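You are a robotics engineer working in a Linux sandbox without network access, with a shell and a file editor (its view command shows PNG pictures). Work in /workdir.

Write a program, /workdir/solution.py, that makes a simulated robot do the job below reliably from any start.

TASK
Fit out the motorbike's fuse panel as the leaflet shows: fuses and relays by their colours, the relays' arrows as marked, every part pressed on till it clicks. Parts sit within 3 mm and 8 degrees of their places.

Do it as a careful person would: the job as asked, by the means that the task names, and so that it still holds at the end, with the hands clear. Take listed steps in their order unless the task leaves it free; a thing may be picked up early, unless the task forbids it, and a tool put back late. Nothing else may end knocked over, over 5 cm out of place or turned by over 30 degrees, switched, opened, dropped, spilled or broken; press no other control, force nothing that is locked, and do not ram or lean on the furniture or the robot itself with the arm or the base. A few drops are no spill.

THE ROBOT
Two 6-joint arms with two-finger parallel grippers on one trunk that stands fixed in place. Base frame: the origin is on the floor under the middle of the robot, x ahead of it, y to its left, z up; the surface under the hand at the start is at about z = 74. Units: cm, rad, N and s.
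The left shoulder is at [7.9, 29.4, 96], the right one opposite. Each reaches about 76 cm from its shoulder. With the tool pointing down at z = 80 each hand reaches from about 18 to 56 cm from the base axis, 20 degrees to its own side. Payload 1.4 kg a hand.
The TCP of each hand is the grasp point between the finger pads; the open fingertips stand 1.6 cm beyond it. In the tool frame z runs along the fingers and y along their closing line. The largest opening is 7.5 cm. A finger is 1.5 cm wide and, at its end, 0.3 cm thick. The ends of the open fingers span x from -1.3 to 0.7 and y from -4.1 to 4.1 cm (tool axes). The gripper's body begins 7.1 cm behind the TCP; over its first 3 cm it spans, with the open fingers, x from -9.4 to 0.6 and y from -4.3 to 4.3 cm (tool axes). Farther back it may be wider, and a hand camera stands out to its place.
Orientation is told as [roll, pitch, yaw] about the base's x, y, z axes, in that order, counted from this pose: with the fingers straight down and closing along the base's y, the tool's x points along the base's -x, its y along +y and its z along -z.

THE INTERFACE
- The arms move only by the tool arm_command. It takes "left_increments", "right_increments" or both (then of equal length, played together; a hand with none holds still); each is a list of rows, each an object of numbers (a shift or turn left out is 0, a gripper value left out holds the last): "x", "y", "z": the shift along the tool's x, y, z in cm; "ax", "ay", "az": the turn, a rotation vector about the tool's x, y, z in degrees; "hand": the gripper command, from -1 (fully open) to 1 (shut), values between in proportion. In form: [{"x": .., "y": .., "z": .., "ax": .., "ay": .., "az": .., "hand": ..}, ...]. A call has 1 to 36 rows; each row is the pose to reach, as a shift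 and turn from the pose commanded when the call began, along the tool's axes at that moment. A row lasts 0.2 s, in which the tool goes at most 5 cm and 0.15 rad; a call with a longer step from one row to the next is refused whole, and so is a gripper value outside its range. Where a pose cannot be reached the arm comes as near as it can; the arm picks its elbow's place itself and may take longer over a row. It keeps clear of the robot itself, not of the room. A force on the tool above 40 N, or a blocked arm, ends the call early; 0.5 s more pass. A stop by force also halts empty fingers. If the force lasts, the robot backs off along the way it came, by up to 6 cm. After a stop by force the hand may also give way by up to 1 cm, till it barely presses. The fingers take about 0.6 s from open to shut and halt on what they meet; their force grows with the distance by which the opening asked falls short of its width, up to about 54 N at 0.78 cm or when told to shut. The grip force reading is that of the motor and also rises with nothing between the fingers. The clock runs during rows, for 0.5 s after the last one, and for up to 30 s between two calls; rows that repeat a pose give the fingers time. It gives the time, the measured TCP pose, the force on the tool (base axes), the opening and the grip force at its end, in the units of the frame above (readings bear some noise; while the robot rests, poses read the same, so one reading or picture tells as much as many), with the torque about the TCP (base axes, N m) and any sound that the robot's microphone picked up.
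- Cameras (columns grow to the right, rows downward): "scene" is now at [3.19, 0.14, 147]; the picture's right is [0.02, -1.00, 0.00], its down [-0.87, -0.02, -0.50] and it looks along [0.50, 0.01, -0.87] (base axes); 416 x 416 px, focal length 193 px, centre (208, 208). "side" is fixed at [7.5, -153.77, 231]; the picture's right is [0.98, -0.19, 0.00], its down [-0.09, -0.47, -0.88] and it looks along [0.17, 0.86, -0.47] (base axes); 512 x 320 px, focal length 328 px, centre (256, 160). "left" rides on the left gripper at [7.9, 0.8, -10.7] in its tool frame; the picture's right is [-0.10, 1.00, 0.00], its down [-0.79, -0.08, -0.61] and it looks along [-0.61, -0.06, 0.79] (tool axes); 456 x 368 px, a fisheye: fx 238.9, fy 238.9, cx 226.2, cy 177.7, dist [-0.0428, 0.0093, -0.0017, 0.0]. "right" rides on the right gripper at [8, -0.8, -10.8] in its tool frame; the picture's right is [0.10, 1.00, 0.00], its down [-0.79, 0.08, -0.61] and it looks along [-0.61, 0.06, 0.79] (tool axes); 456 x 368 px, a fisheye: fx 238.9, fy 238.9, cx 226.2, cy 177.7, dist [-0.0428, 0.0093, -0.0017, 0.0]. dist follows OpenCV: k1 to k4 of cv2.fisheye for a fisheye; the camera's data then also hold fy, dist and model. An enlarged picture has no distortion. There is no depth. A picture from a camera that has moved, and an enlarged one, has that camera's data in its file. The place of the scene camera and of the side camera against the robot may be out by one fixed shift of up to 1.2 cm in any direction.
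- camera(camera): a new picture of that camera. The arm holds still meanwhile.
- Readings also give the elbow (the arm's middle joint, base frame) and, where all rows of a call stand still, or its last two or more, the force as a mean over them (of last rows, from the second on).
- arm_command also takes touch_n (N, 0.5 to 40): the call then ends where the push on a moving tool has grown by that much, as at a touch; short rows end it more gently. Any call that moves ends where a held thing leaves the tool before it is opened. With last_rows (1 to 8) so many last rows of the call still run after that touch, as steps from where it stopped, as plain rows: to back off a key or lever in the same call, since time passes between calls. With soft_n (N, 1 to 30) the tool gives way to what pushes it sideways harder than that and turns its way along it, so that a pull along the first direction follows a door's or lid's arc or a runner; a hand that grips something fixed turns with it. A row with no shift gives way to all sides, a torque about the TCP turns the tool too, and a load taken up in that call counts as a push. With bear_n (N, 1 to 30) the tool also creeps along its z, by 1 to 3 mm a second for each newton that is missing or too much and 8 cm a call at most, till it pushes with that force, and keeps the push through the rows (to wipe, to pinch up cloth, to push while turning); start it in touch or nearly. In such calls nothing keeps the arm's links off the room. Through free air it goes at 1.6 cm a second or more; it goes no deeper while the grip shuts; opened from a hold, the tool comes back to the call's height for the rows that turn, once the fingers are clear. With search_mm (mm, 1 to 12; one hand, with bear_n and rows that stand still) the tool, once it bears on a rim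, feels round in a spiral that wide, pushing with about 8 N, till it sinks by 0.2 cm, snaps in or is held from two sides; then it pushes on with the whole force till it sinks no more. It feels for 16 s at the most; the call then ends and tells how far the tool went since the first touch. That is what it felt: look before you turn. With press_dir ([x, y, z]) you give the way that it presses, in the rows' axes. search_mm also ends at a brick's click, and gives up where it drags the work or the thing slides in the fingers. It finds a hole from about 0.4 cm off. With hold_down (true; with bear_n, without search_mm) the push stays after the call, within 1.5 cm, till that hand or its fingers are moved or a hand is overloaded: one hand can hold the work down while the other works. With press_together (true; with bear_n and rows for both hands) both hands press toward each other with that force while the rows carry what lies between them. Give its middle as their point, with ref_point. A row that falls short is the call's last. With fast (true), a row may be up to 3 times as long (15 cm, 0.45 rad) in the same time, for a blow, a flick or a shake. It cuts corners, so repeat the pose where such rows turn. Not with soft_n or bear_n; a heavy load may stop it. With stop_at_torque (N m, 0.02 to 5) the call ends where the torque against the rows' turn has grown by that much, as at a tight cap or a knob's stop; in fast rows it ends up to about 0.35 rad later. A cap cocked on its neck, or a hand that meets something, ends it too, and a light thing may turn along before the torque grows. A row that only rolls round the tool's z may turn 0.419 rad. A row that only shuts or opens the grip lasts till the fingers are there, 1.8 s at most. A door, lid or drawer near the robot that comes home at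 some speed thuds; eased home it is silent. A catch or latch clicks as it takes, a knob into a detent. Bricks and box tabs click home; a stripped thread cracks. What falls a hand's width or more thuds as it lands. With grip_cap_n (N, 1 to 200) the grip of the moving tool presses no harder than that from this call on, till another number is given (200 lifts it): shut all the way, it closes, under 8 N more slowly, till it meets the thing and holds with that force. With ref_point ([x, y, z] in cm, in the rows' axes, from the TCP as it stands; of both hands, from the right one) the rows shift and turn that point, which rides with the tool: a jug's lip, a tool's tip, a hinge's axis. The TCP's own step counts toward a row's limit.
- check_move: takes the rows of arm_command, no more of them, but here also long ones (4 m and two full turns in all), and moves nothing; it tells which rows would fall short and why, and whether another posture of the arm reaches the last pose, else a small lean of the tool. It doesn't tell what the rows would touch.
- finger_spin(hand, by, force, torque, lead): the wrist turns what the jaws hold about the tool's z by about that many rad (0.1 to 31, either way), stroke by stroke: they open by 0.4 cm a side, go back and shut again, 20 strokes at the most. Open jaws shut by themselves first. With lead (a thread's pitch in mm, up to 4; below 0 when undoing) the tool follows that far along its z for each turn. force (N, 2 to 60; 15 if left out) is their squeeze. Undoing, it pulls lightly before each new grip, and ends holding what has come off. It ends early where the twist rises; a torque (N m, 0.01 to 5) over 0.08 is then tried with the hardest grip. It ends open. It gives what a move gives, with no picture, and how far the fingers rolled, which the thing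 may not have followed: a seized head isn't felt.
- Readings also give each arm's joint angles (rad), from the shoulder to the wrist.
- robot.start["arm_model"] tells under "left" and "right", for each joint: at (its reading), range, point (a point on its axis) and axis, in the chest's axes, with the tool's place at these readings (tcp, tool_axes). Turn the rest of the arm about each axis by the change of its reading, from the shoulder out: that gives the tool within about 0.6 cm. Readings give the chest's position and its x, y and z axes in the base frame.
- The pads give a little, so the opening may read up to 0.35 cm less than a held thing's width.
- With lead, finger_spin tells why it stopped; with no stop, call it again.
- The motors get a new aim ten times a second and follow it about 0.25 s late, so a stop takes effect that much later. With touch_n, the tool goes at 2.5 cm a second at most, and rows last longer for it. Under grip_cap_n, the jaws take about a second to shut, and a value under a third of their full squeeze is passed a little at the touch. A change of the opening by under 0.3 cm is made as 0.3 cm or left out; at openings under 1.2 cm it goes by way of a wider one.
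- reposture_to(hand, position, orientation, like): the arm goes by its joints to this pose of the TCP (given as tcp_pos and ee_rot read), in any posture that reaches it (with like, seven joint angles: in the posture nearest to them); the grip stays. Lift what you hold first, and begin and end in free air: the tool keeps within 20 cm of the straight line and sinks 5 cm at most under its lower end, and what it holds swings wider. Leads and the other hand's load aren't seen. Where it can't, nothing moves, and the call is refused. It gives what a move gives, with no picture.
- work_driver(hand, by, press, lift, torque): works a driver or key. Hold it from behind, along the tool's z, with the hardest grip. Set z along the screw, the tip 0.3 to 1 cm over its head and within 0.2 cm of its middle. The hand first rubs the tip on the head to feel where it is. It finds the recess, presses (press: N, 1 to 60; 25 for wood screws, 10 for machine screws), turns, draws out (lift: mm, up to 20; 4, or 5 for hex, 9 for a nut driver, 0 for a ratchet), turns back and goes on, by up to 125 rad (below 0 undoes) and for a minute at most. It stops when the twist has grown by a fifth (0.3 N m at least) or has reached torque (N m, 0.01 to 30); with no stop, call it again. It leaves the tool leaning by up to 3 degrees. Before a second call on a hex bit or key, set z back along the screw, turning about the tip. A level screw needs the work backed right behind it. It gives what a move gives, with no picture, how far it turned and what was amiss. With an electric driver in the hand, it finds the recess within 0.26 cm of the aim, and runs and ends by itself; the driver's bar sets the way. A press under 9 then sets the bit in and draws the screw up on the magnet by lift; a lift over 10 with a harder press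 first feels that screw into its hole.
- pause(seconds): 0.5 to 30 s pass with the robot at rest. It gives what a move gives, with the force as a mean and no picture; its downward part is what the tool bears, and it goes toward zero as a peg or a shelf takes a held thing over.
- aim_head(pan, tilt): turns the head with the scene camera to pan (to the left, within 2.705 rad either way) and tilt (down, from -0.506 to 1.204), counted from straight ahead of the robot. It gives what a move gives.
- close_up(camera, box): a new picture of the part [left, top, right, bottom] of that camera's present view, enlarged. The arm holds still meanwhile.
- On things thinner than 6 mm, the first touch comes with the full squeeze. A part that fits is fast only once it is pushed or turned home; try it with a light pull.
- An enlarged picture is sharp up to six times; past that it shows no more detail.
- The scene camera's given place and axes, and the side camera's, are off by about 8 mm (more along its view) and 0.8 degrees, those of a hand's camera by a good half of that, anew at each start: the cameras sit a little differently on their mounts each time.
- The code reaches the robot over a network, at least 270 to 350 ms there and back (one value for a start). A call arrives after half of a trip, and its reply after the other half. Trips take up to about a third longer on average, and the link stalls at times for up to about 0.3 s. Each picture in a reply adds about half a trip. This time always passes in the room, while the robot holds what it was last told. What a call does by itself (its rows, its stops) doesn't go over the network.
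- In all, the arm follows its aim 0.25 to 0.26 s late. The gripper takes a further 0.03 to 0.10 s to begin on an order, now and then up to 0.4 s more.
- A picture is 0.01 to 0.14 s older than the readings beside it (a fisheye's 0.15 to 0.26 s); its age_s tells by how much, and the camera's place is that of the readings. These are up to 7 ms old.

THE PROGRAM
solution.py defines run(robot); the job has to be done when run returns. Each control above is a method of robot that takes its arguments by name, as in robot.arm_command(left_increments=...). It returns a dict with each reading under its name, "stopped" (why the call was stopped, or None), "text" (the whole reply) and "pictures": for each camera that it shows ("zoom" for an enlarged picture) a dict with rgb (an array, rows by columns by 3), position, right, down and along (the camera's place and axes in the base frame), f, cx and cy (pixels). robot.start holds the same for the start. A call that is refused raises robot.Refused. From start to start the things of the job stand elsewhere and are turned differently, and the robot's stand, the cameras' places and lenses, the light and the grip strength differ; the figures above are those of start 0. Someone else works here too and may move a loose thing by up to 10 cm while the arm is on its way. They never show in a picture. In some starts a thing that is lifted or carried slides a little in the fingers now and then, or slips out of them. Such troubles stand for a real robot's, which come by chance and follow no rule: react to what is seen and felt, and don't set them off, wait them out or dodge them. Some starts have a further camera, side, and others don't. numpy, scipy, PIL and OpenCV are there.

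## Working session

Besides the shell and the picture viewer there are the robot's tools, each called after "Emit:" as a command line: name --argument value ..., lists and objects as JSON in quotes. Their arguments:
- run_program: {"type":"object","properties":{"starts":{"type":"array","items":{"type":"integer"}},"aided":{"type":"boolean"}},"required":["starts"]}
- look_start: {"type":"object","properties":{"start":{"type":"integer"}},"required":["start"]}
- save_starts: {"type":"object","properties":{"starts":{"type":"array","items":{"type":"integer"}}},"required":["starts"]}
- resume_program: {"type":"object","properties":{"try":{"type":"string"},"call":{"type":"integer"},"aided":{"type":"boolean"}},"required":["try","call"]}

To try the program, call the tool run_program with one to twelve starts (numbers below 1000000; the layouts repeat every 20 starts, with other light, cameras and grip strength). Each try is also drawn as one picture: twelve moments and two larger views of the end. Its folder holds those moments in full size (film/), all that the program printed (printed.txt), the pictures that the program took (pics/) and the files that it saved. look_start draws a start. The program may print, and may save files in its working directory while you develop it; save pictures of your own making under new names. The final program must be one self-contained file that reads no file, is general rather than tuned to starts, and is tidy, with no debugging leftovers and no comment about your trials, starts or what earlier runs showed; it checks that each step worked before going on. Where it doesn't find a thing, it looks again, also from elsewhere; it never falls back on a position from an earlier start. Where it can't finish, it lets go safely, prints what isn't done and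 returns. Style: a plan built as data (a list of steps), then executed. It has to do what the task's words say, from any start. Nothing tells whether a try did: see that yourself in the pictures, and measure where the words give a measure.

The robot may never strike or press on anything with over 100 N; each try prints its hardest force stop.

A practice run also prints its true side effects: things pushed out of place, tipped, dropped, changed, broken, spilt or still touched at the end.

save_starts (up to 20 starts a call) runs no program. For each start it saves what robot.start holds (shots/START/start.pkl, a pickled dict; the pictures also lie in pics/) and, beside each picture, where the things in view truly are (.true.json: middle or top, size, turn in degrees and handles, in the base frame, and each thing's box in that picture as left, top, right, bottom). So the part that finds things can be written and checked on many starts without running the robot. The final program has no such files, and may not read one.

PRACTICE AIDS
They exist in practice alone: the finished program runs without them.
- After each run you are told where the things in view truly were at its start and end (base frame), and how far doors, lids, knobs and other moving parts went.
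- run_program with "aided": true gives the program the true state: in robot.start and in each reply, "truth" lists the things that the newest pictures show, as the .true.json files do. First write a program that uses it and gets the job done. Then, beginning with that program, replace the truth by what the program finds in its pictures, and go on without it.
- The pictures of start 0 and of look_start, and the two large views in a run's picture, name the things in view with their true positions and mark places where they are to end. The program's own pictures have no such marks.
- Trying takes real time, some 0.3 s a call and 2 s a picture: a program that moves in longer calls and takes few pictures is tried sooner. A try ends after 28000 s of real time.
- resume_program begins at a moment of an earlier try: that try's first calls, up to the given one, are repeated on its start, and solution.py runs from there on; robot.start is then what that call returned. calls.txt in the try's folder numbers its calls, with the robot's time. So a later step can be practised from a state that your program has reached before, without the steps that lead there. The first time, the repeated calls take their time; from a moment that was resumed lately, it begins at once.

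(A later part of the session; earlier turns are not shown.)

```bash
cd /workdir && ls && wc -l src/* && cat build.py && cat hooks.py && cat x_phys.py
```

```text
__pycache__
build.py
dev.py
hooks.py
kin.py
lib.py
mont.py
mv.py
pics
runs
shots
solution.py
src
start0
t_cal.py
t_cal2.py
t_fing.py
t_panel.py
t_parts.py
t_plan.py
truth.py
vis.py
x_cal.py
x_phys.py
   85 src/a_geom.py
  115 src/b_shape.py
  238 src/c_vision.py
  101 src/d_models.py
  234 src/e_arm.py
  116 src/f_parts.py
  143 src/g_bench.py
  150 src/i_plan.py
  198 src/j_skills.py
 1380 total
"""build.py [final] [extra.py]: concatenate src/*.py into solution.py (dev: with debug lines and hooks)"""
import sys,glob,re
final='final' in sys.argv[1:]
extra=[a for a in sys.argv[1:] if a.endswith('.py')]
text=''.join(open(f).read() for f in sorted(glob.glob('/workdir/src/*.py')))
if final:
    text='\n'.join(l for l in text.split('\n') if not l.endswith('# dbg')).rstrip()+'\n'
    open('/workdir/solution.py','w').write(text)
else:
    text+='\n'+open('/workdir/hooks.py').read()
    open('/workdir/lib.py','w').write(text)
    for e in extra: text+='\n'+open(e).read()
    open('/workdir/solution.py','w').write(text)
print(len(text.split('\n')),'lines')
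# ======== dev hooks
import pickle, time, os, sys
np.set_printoptions(precision=2, suppress=True, linewidth=170)
_T0=time.time(); _N=[0]; _LINK=[None]
def deg(T): return untwist(T)*[1,1,1,57.3,57.3,57.3]
def log(*a):
    L=_LINK[0]
    a=[round(float(x),2) if isinstance(x,(float,np.floating)) else x for x in a]
    print('[%4.0f %3d t%4.0f]'%(time.time()-_T0,getattr(L,'n',0),L.readings.get('t',0) if L else 0),*a,flush=True,file=sys.stdout if os.getcwd()=='/workdir' else open('log.txt','a'))
def draw(v,things,scale=1.0,gamma=0.7,spacing=5):
    im=(255*(np.clip(v.rgb[...,::-1],0,255)/255.)**gamma).astype(np.uint8); im=cv2.resize(im,None,fx=scale,fy=scale,interpolation=cv2.INTER_CUBIC)
    for sh,TT in things:
        o=Outline(v,sh,TT,spacing)
        if len(o.u)<1: continue
        o.measure(5); s=o.match(np.zeros(len(o.u)),1.5)[2]
        for u,k in zip(o.u,s): cv2.circle(im,tuple(int(round(((a+.5)*scale-.5)*8)) for a in u),7,(0,255,0) if k>.35 else (255,0,255),-1,cv2.LINE_AA,3)
    return im
def show(tag,v,*things,**more):
    _N[0]+=1; name='d%03d_%s'%(_N[0],tag.replace(' ','_'))
    if _LINK[0] is None or os.getcwd()=='/workdir': return
    im=draw(v,things); cv2.putText(im,name,(2,12),0,0.45,(0,255,255),1); cv2.imwrite(name+'.jpg',im)
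    pk=lambda L:[(s.solids,T) for s,T in L]
    pickle.dump(dict(rgb=np.clip(v.rgb+.5,0,255).astype(np.uint8),f=v.f,c=v.c,camera=v.camera,screens=pk(v.screens),things=pk(things),**more),open(name+'.pkl','wb'))
def unshow(f):
    d=pickle.load(open(f,'rb')); v=View.__new__(View); up=lambda L:[(Shape(s),T) for s,T in L]
    v.rgb=d['rgb'].astype(np.float32); v.f=d['f']; v.c=d['c']; v.camera=d['camera']; v.screens=up(d['screens']); v.size=np.array(v.rgb.shape[1::-1]); v.d=d
    return v,up(d['things'])
_init,_call=Link.__init__,Link.call
def _i(self,robot): _init(self,robot); _LINK[0]=self; self.n=0
def _c(self,control,**k):
    self.n+=1; r=_call(self,control,**k)
    if r.get('stopped'): log('STOPPED',r['stopped'])
    extra=[l for l in r['text'].split('\n') if not re.match(r'(t:|left_|right_|chest|head pan|(left|right) joints allow)',l)]
    if extra and control!='close_up': log('TEXT',control,' | '.join(extra)[:400])
    return r
import re
Link.__init__,Link.call=_i,_c

def _pack(o):
    import io
    class P(pickle.Pickler):
        def persistent_id(s,x):
            if _LINK[0] is not None and x is _LINK[0].robot: return 'robot'
            if isinstance(x,type) and x.__name__ in('Shape','Arm','Link','Bench','Part','Belief','View','Planner','Grasps','Fitter') : return x.__name__
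    f=io.BytesIO(); P(f).dump(o); return f.getvalue()
def checkpoint(o,tag):
    if os.getcwd()=='/workdir': return
    open('ck_%03d_%s.pkl'%(_LINK[0].n,tag.replace(' ','_')),'wb').write(_pack(o)); log('checkpoint',tag)
def restore(path,robot=None):
    class U(pickle.Unpickler):
        def persistent_load(s,x): return robot if x=='robot' else globals()[x]
    o=U(open(path,'rb')).load(); _LINK[0]=o.link
    return o
def true_parts(b,s):
    sys.path.insert(0,'/workdir'); from truth import truth
    T=truth(s%20); P=np.array([*np.array(T['fuse stand']['centre'][:2])+(14.3,-11.6),74])
    return {k:dict(t,at=np.array(t['centre'])-P) for k,t in T.items()}
def start_number(): return int(re.search(r'start(\d+)',os.getcwd()).group(1))
def state(a): return (np.array(a.reading('contact_force')),np.array(a.reading('wrist_torque')),a.width)
def truth_setup(b,s):
    t=true_parts(b,s); names={'white relay':'white relay','blue relay':'blue relay','flasher can':'flasher can','ignition unit':'red ignition unit','lid':'clear fuse lid',**{c+' fuse':c+' blade fuse' for c in FUSE_Y}}
    for k,n in names.items():
        if n in t: p=b.parts[k]; p.belief=Belief(p.lying(t[n]['at'],[t[n]['yaw']+(90 if k=='lid' else 0)])[0],np.eye(6))
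    b.clutter=[(Shape([box((2,0,0),(4,44,70),'hidden')]),shift((17,0,0))@turn(EY,28)),(Shape([box((14.5,50,4),(22,50,8),'hidden')]),np.eye(4))]
    for n in('fuse stand','relay stand','flasher stand','orange blade fuse'):
        b.clutter.append((Shape([box((0,0,0),np.array(t[n]['size']),'hidden')]),shift(t[n]['at'])@turn(EZ,t[n]['yaw'])))
def carry(b,p):
    b.examine(p); h=b.chain(p); b.pick(p,*h[0]); checkpoint(b,'picked')
    while True:
        h=b.chain(p)
        if len(h)==1: break
        b.pass_on(p,*h[1])
    b.seat=b.line_up(p); checkpoint(b,'lined')
def run(robot):
    s=start_number(); b=Fitter(robot); b.find_panel(); truth_setup(b,s)
    for a in b.arms: b.calibrate(a)
    checkpoint(b,'cal')
    p=b.parts[{0:'blue relay',3:'green fuse',11:'green fuse',2:'blue fuse',17:'ignition unit',4:'flasher can',5:'lid'}[s]]
    carry(b,p); a=p.hand
    for d in [.25]*8+[.5]*4:
        a.play([shift(a.pose[2,:3]*-d)]); log('push',deg(inv(b.seat)@p.pose),*state(a))
    b.inspect(p); b.socket(a,p.seat[:3,3])
```

```bash
cd /workdir && cat src/a_geom.py src/b_shape.py src/c_vision.py
```

```text
"""Fit out a motorbike's fuse panel with two arms.

Every part is found by fitting its shape to the edges in camera pictures. One hand picks it up as it lies, the
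hands pass it on until one holds it from above, and that hand presses it home. Lengths are in cm. The world frame
is the panel's: its middle on the table, x away from the robot, z up. A part's frame is at the middle of its
underside as fitted.
"""
import copy
import itertools

import cv2
import numpy as np
from numpy.linalg import inv, norm
from scipy.optimize import least_squares
from scipy.spatial.transform import Rotation

EX, EY, EZ = np.eye(3)


class Trouble(Exception):
    """A step did not turn out as planned."""


# ---------------------------------------------------------------- poses

def unit(v):
    v = np.asarray(v, float)
    return v / (norm(v, axis=-1, keepdims=True) + 1e-12)


def rot(v):
    v = np.array(v, float)
    return Rotation.from_rotvec(v.reshape(-1, 3)).as_matrix().reshape(v.shape[:-1] + (3, 3))


def pose(R=np.eye(3), p=(0, 0, 0)):
    T = np.zeros(np.broadcast_shapes(np.shape(R)[:-2], np.shape(p)[:-1]) + (4, 4))
    T[..., :3, :3], T[..., :3, 3], T[..., 3, 3] = R, p, 1
    return T


def shift(p):
    return pose(p=p)


def turn(axis, degrees):
    return pose(rot(np.radians(degrees)[..., None] * np.asarray(axis)))


def twist(x):
    return pose(rot(x[..., 3:]), x[..., :3])


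def untwist(T):
    angles = Rotation.from_matrix(T[..., :3, :3].reshape(-1, 3, 3)).as_rotvec()
    return np.concatenate([T[..., :3, 3], angles.reshape(T.shape[:-2] + (3,))], -1)


def apply(T, X):
    X = np.asarray(X)
    if X.ndim == 1:
        return T[..., :3, :3] @ X + T[..., :3, 3]
    return X @ np.swapaxes(T[..., :3, :3], -1, -2) + T[..., None, :3, 3]


def degrees_between(A, B):
    return np.degrees(norm(untwist(inv(A) @ B)[..., 3:], axis=-1))


def adjoint(T):
    R = T[:3, :3]
    return np.block([[R, np.cross(T[:3, 3], R.T).T], [np.zeros((3, 3)), R]])


def spread(cm, degrees, frame=np.eye(4)):
    """Covariance of a pose from standard deviations along the axes of a frame that is given in the pose's own."""
    A = adjoint(frame) * np.r_[np.broadcast_to(cm, 3), np.radians(np.broadcast_to(degrees, 3))]
    return A @ A.T


def smooth(x, lo, hi):
    t = np.clip((x - lo) / (hi - lo), 0, 1)
    return t * t * (3 - 2 * t)


# ---------------------------------------------------------------- shapes

# name: (direction of its hue in degrees, rank of its brightness)
PAINTS = {'any': (None, 0), 'blue': (248, 0), 'red': (32, 0), 'green': (166, 0), 'yellow': (78, 0),
          'brass': (66, 0), 'wood': (56, 0), 'white': (None, 4), 'grey': (None, 3), 'dark': (None, 2),
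          'black': (None, 1), 'metal': (None, 0), 'hidden': (None, 0)}
PAINT = {name: i for i, name in enumerate(PAINTS)}
HUE = np.array([(0, 0) if hue is None else rot(np.radians(hue) * EZ)[:2, 0] for hue, _ in PAINTS.values()])
RANK = np.array([rank for _, rank in PAINTS.values()])
SQUARE = np.array([(-1, -1), (1, -1), (1, 1), (-1, 1)])


def circle(r, n=24):
    return r * turn(EZ, np.arange(n) * 360 / n)[:, :2, 0]


def level(outline, z):
    return np.c_[outline, np.full(len(outline), z)]


def loft(lower, upper, paint, radius=0.0, weight=1.0):
    """A convex solid between two outlines, with the radius of its edges and how much they count in a fit."""
    return np.array([lower, upper], float), paint, radius, weight


def prism(outline, z0, z1, paint, at=(0, 0, 0), axes='xyz', **more):
    order = [axes.index(a) for a in 'xyz']
    return loft(*(level(outline, z)[:, order] + at for z in (z0, z1)), paint, **more)


def box(at, size, paint, **more):
    return prism(SQUARE * size[:2] / 2, -size[2] / 2, size[2] / 2, paint, at, **more)


def collar(outer, inner, height, paint, at):
    return [prism([outer[i - 1], outer[i], inner[i], inner[i - 1]], 0, height, paint, at) for i in range(len(outer))]


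class Shape:
    """A union of convex solids with their planes and edges."""

    def __init__(self, solids):
        self.solids, self.planes, edges = solids, [], []
        for k, (ends, *_) in enumerate(solids):
            lo, hi = ends
            n, mid = len(lo), ends.mean((0, 1))
            lo2, hi2 = np.roll(ends, -1, 1)
            N = np.vstack([np.cross(lo2 + hi2 - lo - hi, hi + hi2 - lo - lo2),
                           np.cross(lo - lo[0], lo2 - lo[0]).sum(0), np.cross(hi - hi[0], hi2 - hi[0]).sum(0)])
            P = np.vstack([(lo + hi + lo2 + hi2) / 4, lo.mean(0), hi.mean(0)])
            N = unit(N) * np.sign(((P - mid) * N).sum(1))[:, None]
            self.planes.append((N, (N * P).sum(1)))
            for i in range(n):
                edges += [(*lo[i], *lo2[i], *N[i], *N[n], k), (*hi[i], *hi2[i], *N[i], *N[n + 1], k),
                          (*lo[i], *hi[i], *N[i], *N[(i - 1) % n], k)]
        edges = np.array(edges)
        self.a, self.b, self.n1, self.n2 = (edges[:, i:i + 3] for i in (0, 3, 6, 9))
        self.owner = edges[:, 12].astype(int)
        self.paint = np.array([PAINT[s[1]] for s in solids])
        self.radius, self.weight = np.array([s[2:] for s in solids], float).T
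        self.points = np.vstack([s[0].reshape(-1, 3) for s in solids])
        self.low, self.high = self.points.min(0), self.points.max(0)
        self.middle, self.span = (self.low + self.high) / 2, norm(self.high - self.low) / 2
        self.centres = np.array([s[0].mean((0, 1)) for s in solids])
        self.spans = np.array([norm(s[0] - c, axis=-1).max() for s, c in zip(solids, self.centres)])

    def joined(self, other, T):
        return Shape(self.solids + [(apply(T, ends), *rest) for ends, *rest in other.solids])

    def cast(self, eye, rays):
        """Distance, solid and face normal that each unit ray meets first."""
        depth, solid, normal = np.full(len(rays), np.inf), np.full(len(rays), -1), np.zeros((len(rays), 3))
        to = self.centres - eye
        near = (to ** 2).sum(1) - np.maximum(rays @ to.T, 0) ** 2 < self.spans ** 2
        for k in np.flatnonzero(near.any(0)):
            i = np.flatnonzero(near[:, k])
            N, d = self.planes[k]
            slope = rays[i] @ N.T
            t = (d - N @ eye) / np.where(np.abs(slope) < 1e-9, 1e-9, slope)
            enter = np.where(slope <= -1e-9, t, -np.inf)
            face, first = enter.argmax(1), enter.max(1)
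            hit = (first < np.where(slope > -1e-9, t, np.inf).min(1)) & (first > 0) & (first < depth[i])
            depth[i[hit]], solid[i[hit]], normal[i[hit]] = first[hit], k, N[face[hit]]
        return depth, solid, normal

    def gap(self, X, limit):
        """How far points keep from the shape at the least, told up to a limit for each."""
        gap = np.array(limit, float)
        outside = np.maximum(np.abs(X - self.middle) - (self.high - self.low) / 2, 0)
        near = np.flatnonzero(norm(outside, axis=1) < gap)
        if len(near):
            for (N, d), centre, span in zip(self.planes, self.centres, self.spans):
                i = near[norm(X[near] - centre, axis=1) < span + gap[near]]
                gap[i] = np.minimum(gap[i], (X[i] @ N.T - d).max(1))
        return gap


def clearance(balls, radii, things, limit=3.0):
    """The least gap between each set of balls and some things, which are pairs of a shape and its pose."""
    X = balls.reshape(-1, 3)
    gap = np.broadcast_to(radii + limit, balls.shape[:-1]).ravel()
    for shape, T in things:
        gap = shape.gap(apply(inv(T), X), gap)
    return (gap.reshape(balls.shape[:-1]) - radii).min(-1)


def blocked(eye, rays, depth, things):
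    """Which lines of sight end on one of the things before their depth."""
    out = np.zeros(len(rays), bool)
    for shape, T in things:
        M = inv(T)
        out |= shape.cast(apply(M, eye), rays @ M[:3, :3].T)[0] < depth
    return out


# ---------------------------------------------------------------- fitting shapes to pictures

def chroma(rgb):
    r, g, b = rgb[..., 0], rgb[..., 1], rgb[..., 2]
    return np.stack([r - g, (r + g) / 2 - b], -1) / (r + g + b + 25)[..., None]


def likeness(rgb, paint):
    """How much colours look like a paint that has a hue."""
    c = chroma(rgb)
    strength = (c * HUE[paint]).sum(-1)
    return smooth(strength, 0.02, 0.12) * smooth(strength / (norm(c, axis=-1) + 1e-6), 0.7, 0.9)


def rate(inside, outside, step, inner, outer):
    """How well a step between two colours fits an edge between two paints, from 0 to 1."""
    rating = step ** 2 / (step ** 2 + (5 + 0.045 * (inside + outside).mean(-1)) ** 2)
    for paint, own, other in ((inner, inside, outside), (outer, outside, inside)):
        hue = HUE[paint]
        stronger = smooth(((chroma(own) - chroma(other)) * hue).sum(-1), 0, 0.08)
        vivid = likeness(own, paint) * np.where(inner != outer, stronger, 1)
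        plain = 1 - 0.9 * smooth(norm(chroma(own), axis=-1), 0.14, 0.3)
        rating = rating * np.where(hue.any(-1), vivid, np.where(paint > 0, plain, 1))
    sign = np.sign(RANK[inner] - RANK[outer]) * (RANK[inner] * RANK[outer] > 0)
    return rating * np.where(sign * (inside - outside).sum(-1) < 0, 0.1, 1)


class View:
    """An undistorted picture, its camera's pose, and the things that may hide others in it."""

    def __init__(self, picture, camera, gains=1.0):
        self.rgb = cv2.GaussianBlur((picture['rgb'] * gains).astype(np.float32), (0, 0), 0.7)
        self.f, self.c = picture['f'], np.array([picture['cx'], picture['cy']]) - 0.5
        self.camera, self.screens = camera, []
        self.size = np.array(self.rgb.shape[1::-1])

    def but(self, **changes):
        other = copy.copy(self)
        vars(other).update(changes)
        return other

    def seen_from(self, T):
        """The same view with its poses told in another frame."""
        M = inv(T)
        return self.but(camera=M @ self.camera, screens=[(shape, M @ S) for shape, S in self.screens])

    def pixel(self, X):
        return X[..., :2] / np.maximum(X[..., 2:], 1e-3) * self.f + self.c

    def project(self, X):
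        return self.pixel(apply(inv(self.camera), X))

    def ray(self, u):
        return unit(np.concatenate([(u - self.c) / self.f, np.ones(np.shape(u)[:-1] + (1,))], -1))

    def scale(self, X):
        return self.f / apply(inv(self.camera), X)[2]

    def sample(self, u):
        u = u.astype(np.float32).reshape(len(u), -1, 2)
        return cv2.remap(self.rgb, u[..., 0], u[..., 1], cv2.INTER_LINEAR, borderMode=cv2.BORDER_REPLICATE)

    def crop(self, X, half, size):
        """The part within half (cm) of a point, as a square picture of that size."""
        scale = size / (2 * half * self.scale(X))
        corner = self.project(X) - (size - 1) / 2 / scale
        rgb = cv2.GaussianBlur(self.rgb, (0, 0), 0.35 / scale) if scale < 0.7 else self.rgb
        rgb = cv2.warpAffine(rgb, np.c_[np.eye(2), -corner] * scale, (size, size), borderMode=cv2.BORDER_REPLICATE)
        return self.but(rgb=rgb, f=self.f * scale, c=(self.c - corner) * scale, size=np.array([size, size]))

    def hidden(self, u, depth):
        return blocked(self.camera[:3, 3], self.ray(u) @ self.camera[:3, :3].T, depth, self.screens)

    def patches(self, shape, T, count=48):
        """Colour, solid and place of the shape's visible surface at a grid of pixels."""
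        M = inv(T) @ self.camera
        u = np.clip(self.project(apply(T, shape.points)), 0, self.size - 1)
        u = np.stack(np.meshgrid(*np.linspace(u.min(0), u.max(0), count).T), -1).reshape(-1, 2)
        rays = self.ray(u) @ M[:3, :3].T
        depth, solid, _ = shape.cast(M[:3, 3], rays)
        seen = (solid >= 0) & ~self.hidden(u, depth - 0.05)
        return self.sample(u)[seen, 0], solid[seen], M[:3, 3] + rays[seen] * depth[seen, None]


class Outline:
    """Points on those edges of a shape that a view should show."""

    def __init__(self, view, s, T, spacing):
        M = inv(view.camera) @ T
        eye = inv(M)[:3, 3]
        f1, f2 = (((eye - s.a) * n).sum(1) > 0 for n in (s.n1, s.n2))
        A, B = apply(M, s.a), apply(M, s.b)
        length = np.minimum(norm(view.pixel(A) - view.pixel(B), axis=1), 3000)
        bend = (s.n1 * s.n2).sum(1)
        use = ((f1 != f2) | (f1 & (bend < 0.8))) & (length > 1.5) & (np.minimum(A[:, 2], B[:, 2]) > 1)
        count = np.where(use & (s.weight[s.owner] > 0), np.ceil(length / spacing), 0).astype(int)
        e = np.repeat(np.arange(len(count)), count)
        t = (np.arange(len(e)) - np.repeat(np.cumsum(count) - count, count) + 0.5) / count[e]
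        X = s.a[e] + t[:, None] * (s.b - s.a)[e]
        along, outward = unit(s.b - s.a)[e], (s.n1 + s.n2)[e]
        side = unit(np.cross(along, X - eye))
        side *= np.where((side * outward).sum(1) < 0, -1, 1)[:, None]
        rounding = np.where((f1 != f2)[e, None], side, unit(outward)) - outward / (1.01 + bend)[e, None]
        u, depth = view.pixel(apply(M, X)), norm(X - eye, axis=1)
        n = unit(view.pixel(apply(M, X + 0.01 * along)) - u) @ [[0, 1], [-1, 0]]
        n *= np.where(((view.pixel(apply(M, X + 0.01 * side)) - u) * n).sum(1) < 0, -1, 1)[:, None]
        keep = np.flatnonzero(((u > 3) & (u < view.size - 4)).all(1))
        keep = keep[s.cast(eye, unit(X[keep] - eye))[0] > depth[keep] - 0.03]
        for pixels in (-4, 4):
            keep = keep[~view.hidden(u[keep] + pixels * n[keep], depth[keep] - 0.02)]
        (_, k0, m0), (_, k1, m1) = (s.cast(eye, view.ray(u[keep] + k * n[keep]) @ M[:3, :3]) for k in (-1.2, 1.2))
        p0, p1 = (np.where(k < 0, 0, s.paint[k]) for k in (k0, k1))
        real = ((p0 != p1) | ((m0 * m1).sum(1) < 0.8)) & (p0 != PAINT['hidden']) & (p1 != PAINT['hidden'])
        keep = keep[real]
        self.view, self.n, self.inner, self.outer = view, n[keep], p0[real], p1[real]
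        self.edge, self.t = e[keep], t[keep]  # dbg
        self.X = (X + s.radius[s.owner[e], None] * rounding)[keep]
        self.u = view.pixel(apply(M, self.X))
        share = np.minimum(length / np.maximum(count, 1) / spacing, 1) * s.weight[s.owner]
        self.weight = share[e[keep]] * np.where(self.inner == self.outer, 0.4, 1)

    def measure(self, reach):
        """Rate every offset along the normals as the place of the edge."""
        line = self.u[:, None] + np.arange(-reach - 3, reach + 4.0)[:, None] * self.n[:, None]
        tangent = (self.n @ [[0, 1], [-1, 0]])[:, None]
        rgb = sum(self.view.sample(line + k * tangent) for k in (-1.5, 0, 1.5)) / 3
        step = norm(rgb[:, 2:] - rgb[:, :-2], axis=2)
        before, here, after = step[:, 1:-3], step[:, 2:-2], step[:, 3:-1]
        fraction = np.clip((after - before) / (2 * (2 * here - before - after) + 1e-6), -0.5, 0.5)
        self.offsets = np.arange(-reach, reach + 1.0) + fraction
        inside, outside = (rgb[:, :-6] + rgb[:, 1:-5]) / 2, (rgb[:, 5:-1] + rgb[:, 6:]) / 2
        peak = (here >= before) & (here > after) & ((line > 1) & (line < self.view.size - 2)).all(2)[:, 3:-3]
        self.rating = peak * rate(inside, outside, here, self.inner[:, None], self.outer[:, None])

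    def match(self, moved, blur):
        """Where each edge lies if it is expected so many pixels on, how sure that is, and its best rating."""
        w = self.rating * np.exp(-0.5 * ((self.offsets - moved[:, None]) / blur) ** 2)
        total = w.sum(1)
        return (w * self.offsets).sum(1) / (total + 1e-9), total / (total + 0.25), w.max(1)

    def slopes(self, T):
        """How far the points have moved along their normals at a pose, and how that changes with the pose."""
        M = inv(self.view.camera) @ T
        X = apply(M, self.X)
        g = self.view.f / X[:, 2:] * np.c_[self.n, -(self.n * X[:, :2]).sum(1) / X[:, 2]] @ M[:3, :3]
        return ((self.view.pixel(X) - self.u) * self.n).sum(1), np.c_[g, np.cross(self.X, g)]


class Fit:
    """The pose of a shape that best explains the edges in a view, given a prior pose with its covariance."""

    def __init__(self, view, shape, prior, cov, reach, start=None, spacing=7):
        T, info = prior if start is None else start, inv(cov)
        self.T, self.info, self.score, self.length = prior, info, 0.0, 0.0
        for r in [r for r in (reach, reach / 2.2) if r > 6] + [6, 4]:
            o = Outline(view, shape, T, spacing)
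            if len(o.u) < 4:
                return
            o.measure(int(r * 1.3) + 1)
            for blur in np.geomspace(r / 1.7, max(r / 4.5, 1.0), 6):
                moved, J = o.slopes(T)
                place, sure, _ = o.match(moved, blur)
                w = sure * o.weight * spacing / 14 / blur ** 2
                H = info + (J.T * w) @ J
                T = T @ twist(1.25 * np.linalg.solve(H, info @ untwist(inv(T) @ prior) + J.T @ (w * (place - moved))))
        self.T, self.info, self.length = T, H, o.weight.sum() * spacing
        self.score = o.match(o.slopes(T)[0], 1.5)[2] @ o.weight * spacing / (self.length + 20)


def best_fit(view, shape, prior, cov, radius, **more):
    """A fit that starts from several places across the line of sight, up to a radius (cm) from the prior."""
    pixels = radius * view.scale(apply(prior, shape.middle))
    starts = [(0, 0), *circle(0.65 * radius, 6)] if pixels > 16 else [(0, 0)]
    reach = min(max(pixels, 8), 14 + pixels / 5)
    fits = [Fit(view, shape, prior, cov, reach, shift(view.camera[:3, :2] @ s) @ prior, **more) for s in starts]
    return max(fits, key=lambda fit: fit.score)


def candidates(view, shape, poses, radius, count, pixels=56):
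    """The best of some poses that share about one place, each slid across the picture to where it fits."""
    half = 1.15 * shape.span + radius
    size = int(half * pixels / shape.span)
    small = view.crop(apply(poses[0], shape.middle), half, size)
    slide = int(radius * size / half / 2)
    grid = np.mgrid[:size, :size][::-1].transpose(1, 2, 0)
    ways, maps, found = circle(1, 16), {}, []

    def evidence(inner, outer, way):
        if (inner, outer, way) not in maps:
            a, b, c, d = (small.sample(grid + k * ways[way]) for k in (-2, -1, 1, 2))
            step = norm(c - b, axis=-1)
            across = norm(small.sample(grid + ways[way - 4]) - small.sample(grid - ways[way - 4]), axis=-1)
            m = (rate(a, d, 0.7 * step, inner, outer) * smooth(step / (across + 1), 1.0, 2.2)).astype(np.float32)
            m = 0.4 * m + 0.4 * cv2.dilate(m, np.ones((3, 3))) + 0.2 * cv2.dilate(m, np.ones((5, 5)))
            maps[inner, outer, way] = np.pad(m, slide)
        return maps[inner, outer, way]

    for T in poses:
        o = Outline(small, shape, T, 4)
        way = np.round(np.arctan2(o.n[:, 1], o.n[:, 0]) * 8 / np.pi).astype(int) % 16
        total = np.zeros((2 * slide + 1, 2 * slide + 1), np.float32)
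        for (x, y), w, *edge in zip(np.round(o.u).astype(int), o.weight, o.inner, o.outer, way):
            total += w * evidence(*edge)[y:y + 2 * slide + 1, x:x + 2 * slide + 1]
        y, x = np.unravel_index(total.argmax(), total.shape)
        X = apply(inv(small.camera) @ T, shape.middle)
        old, new = (small.camera[:3, :3] @ small.ray(small.pixel(X) + d) for d in ((0, 0), (x - slide, y - slide)))
        moved = norm(X) * (new * old[2] / new[2] - old) if old[2] < -0.3 else norm(X) * (new - old)
        found.append((total.max() / (o.weight.sum() + 15), shift(moved) @ T))
    found.sort(key=lambda f: -f[0])
    return [T for _, T in found[:count]]


class Belief:
    """A pose with its covariance."""

    def __init__(self, T, cov):
        self.T, self.cov = T, cov

    def moved(self, left=np.eye(4), right=np.eye(4), more=0.0):
        A = adjoint(inv(right))
        return Belief(left @ self.T @ right, A @ self.cov @ A.T + more)

    def inverse(self):
        A = adjoint(self.T)
        return Belief(inv(self.T), A @ self.cov @ A.T)

    def after(self, view, shape, radius, cm=0.02, degrees=0.3, start=None):
        """The belief once a view is taken in whose camera may be out by so much, and how well the shape fitted."""
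        middle = apply(self.T, shape.middle)
        sight = middle - view.camera[:3, 3]
        axes = Rotation.align_vectors([sight @ self.T[:3, :3]], [EZ])[0].as_matrix()
        depth = np.hypot(cm, norm(sight) * 0.012 / np.sqrt(shape.span))
        S = self.cov + spread((cm, cm, depth), degrees, pose(axes, shape.middle))
        fit = best_fit(view, shape, self.T, S, radius) if start is None else Fit(view, shape, self.T, S, 12, start)
        K = self.cov @ inv(S)
        return Belief(self.T @ twist(K @ untwist(inv(self.T) @ fit.T)), self.cov - K @ (S - inv(fit.info)) @ K.T), fit
```

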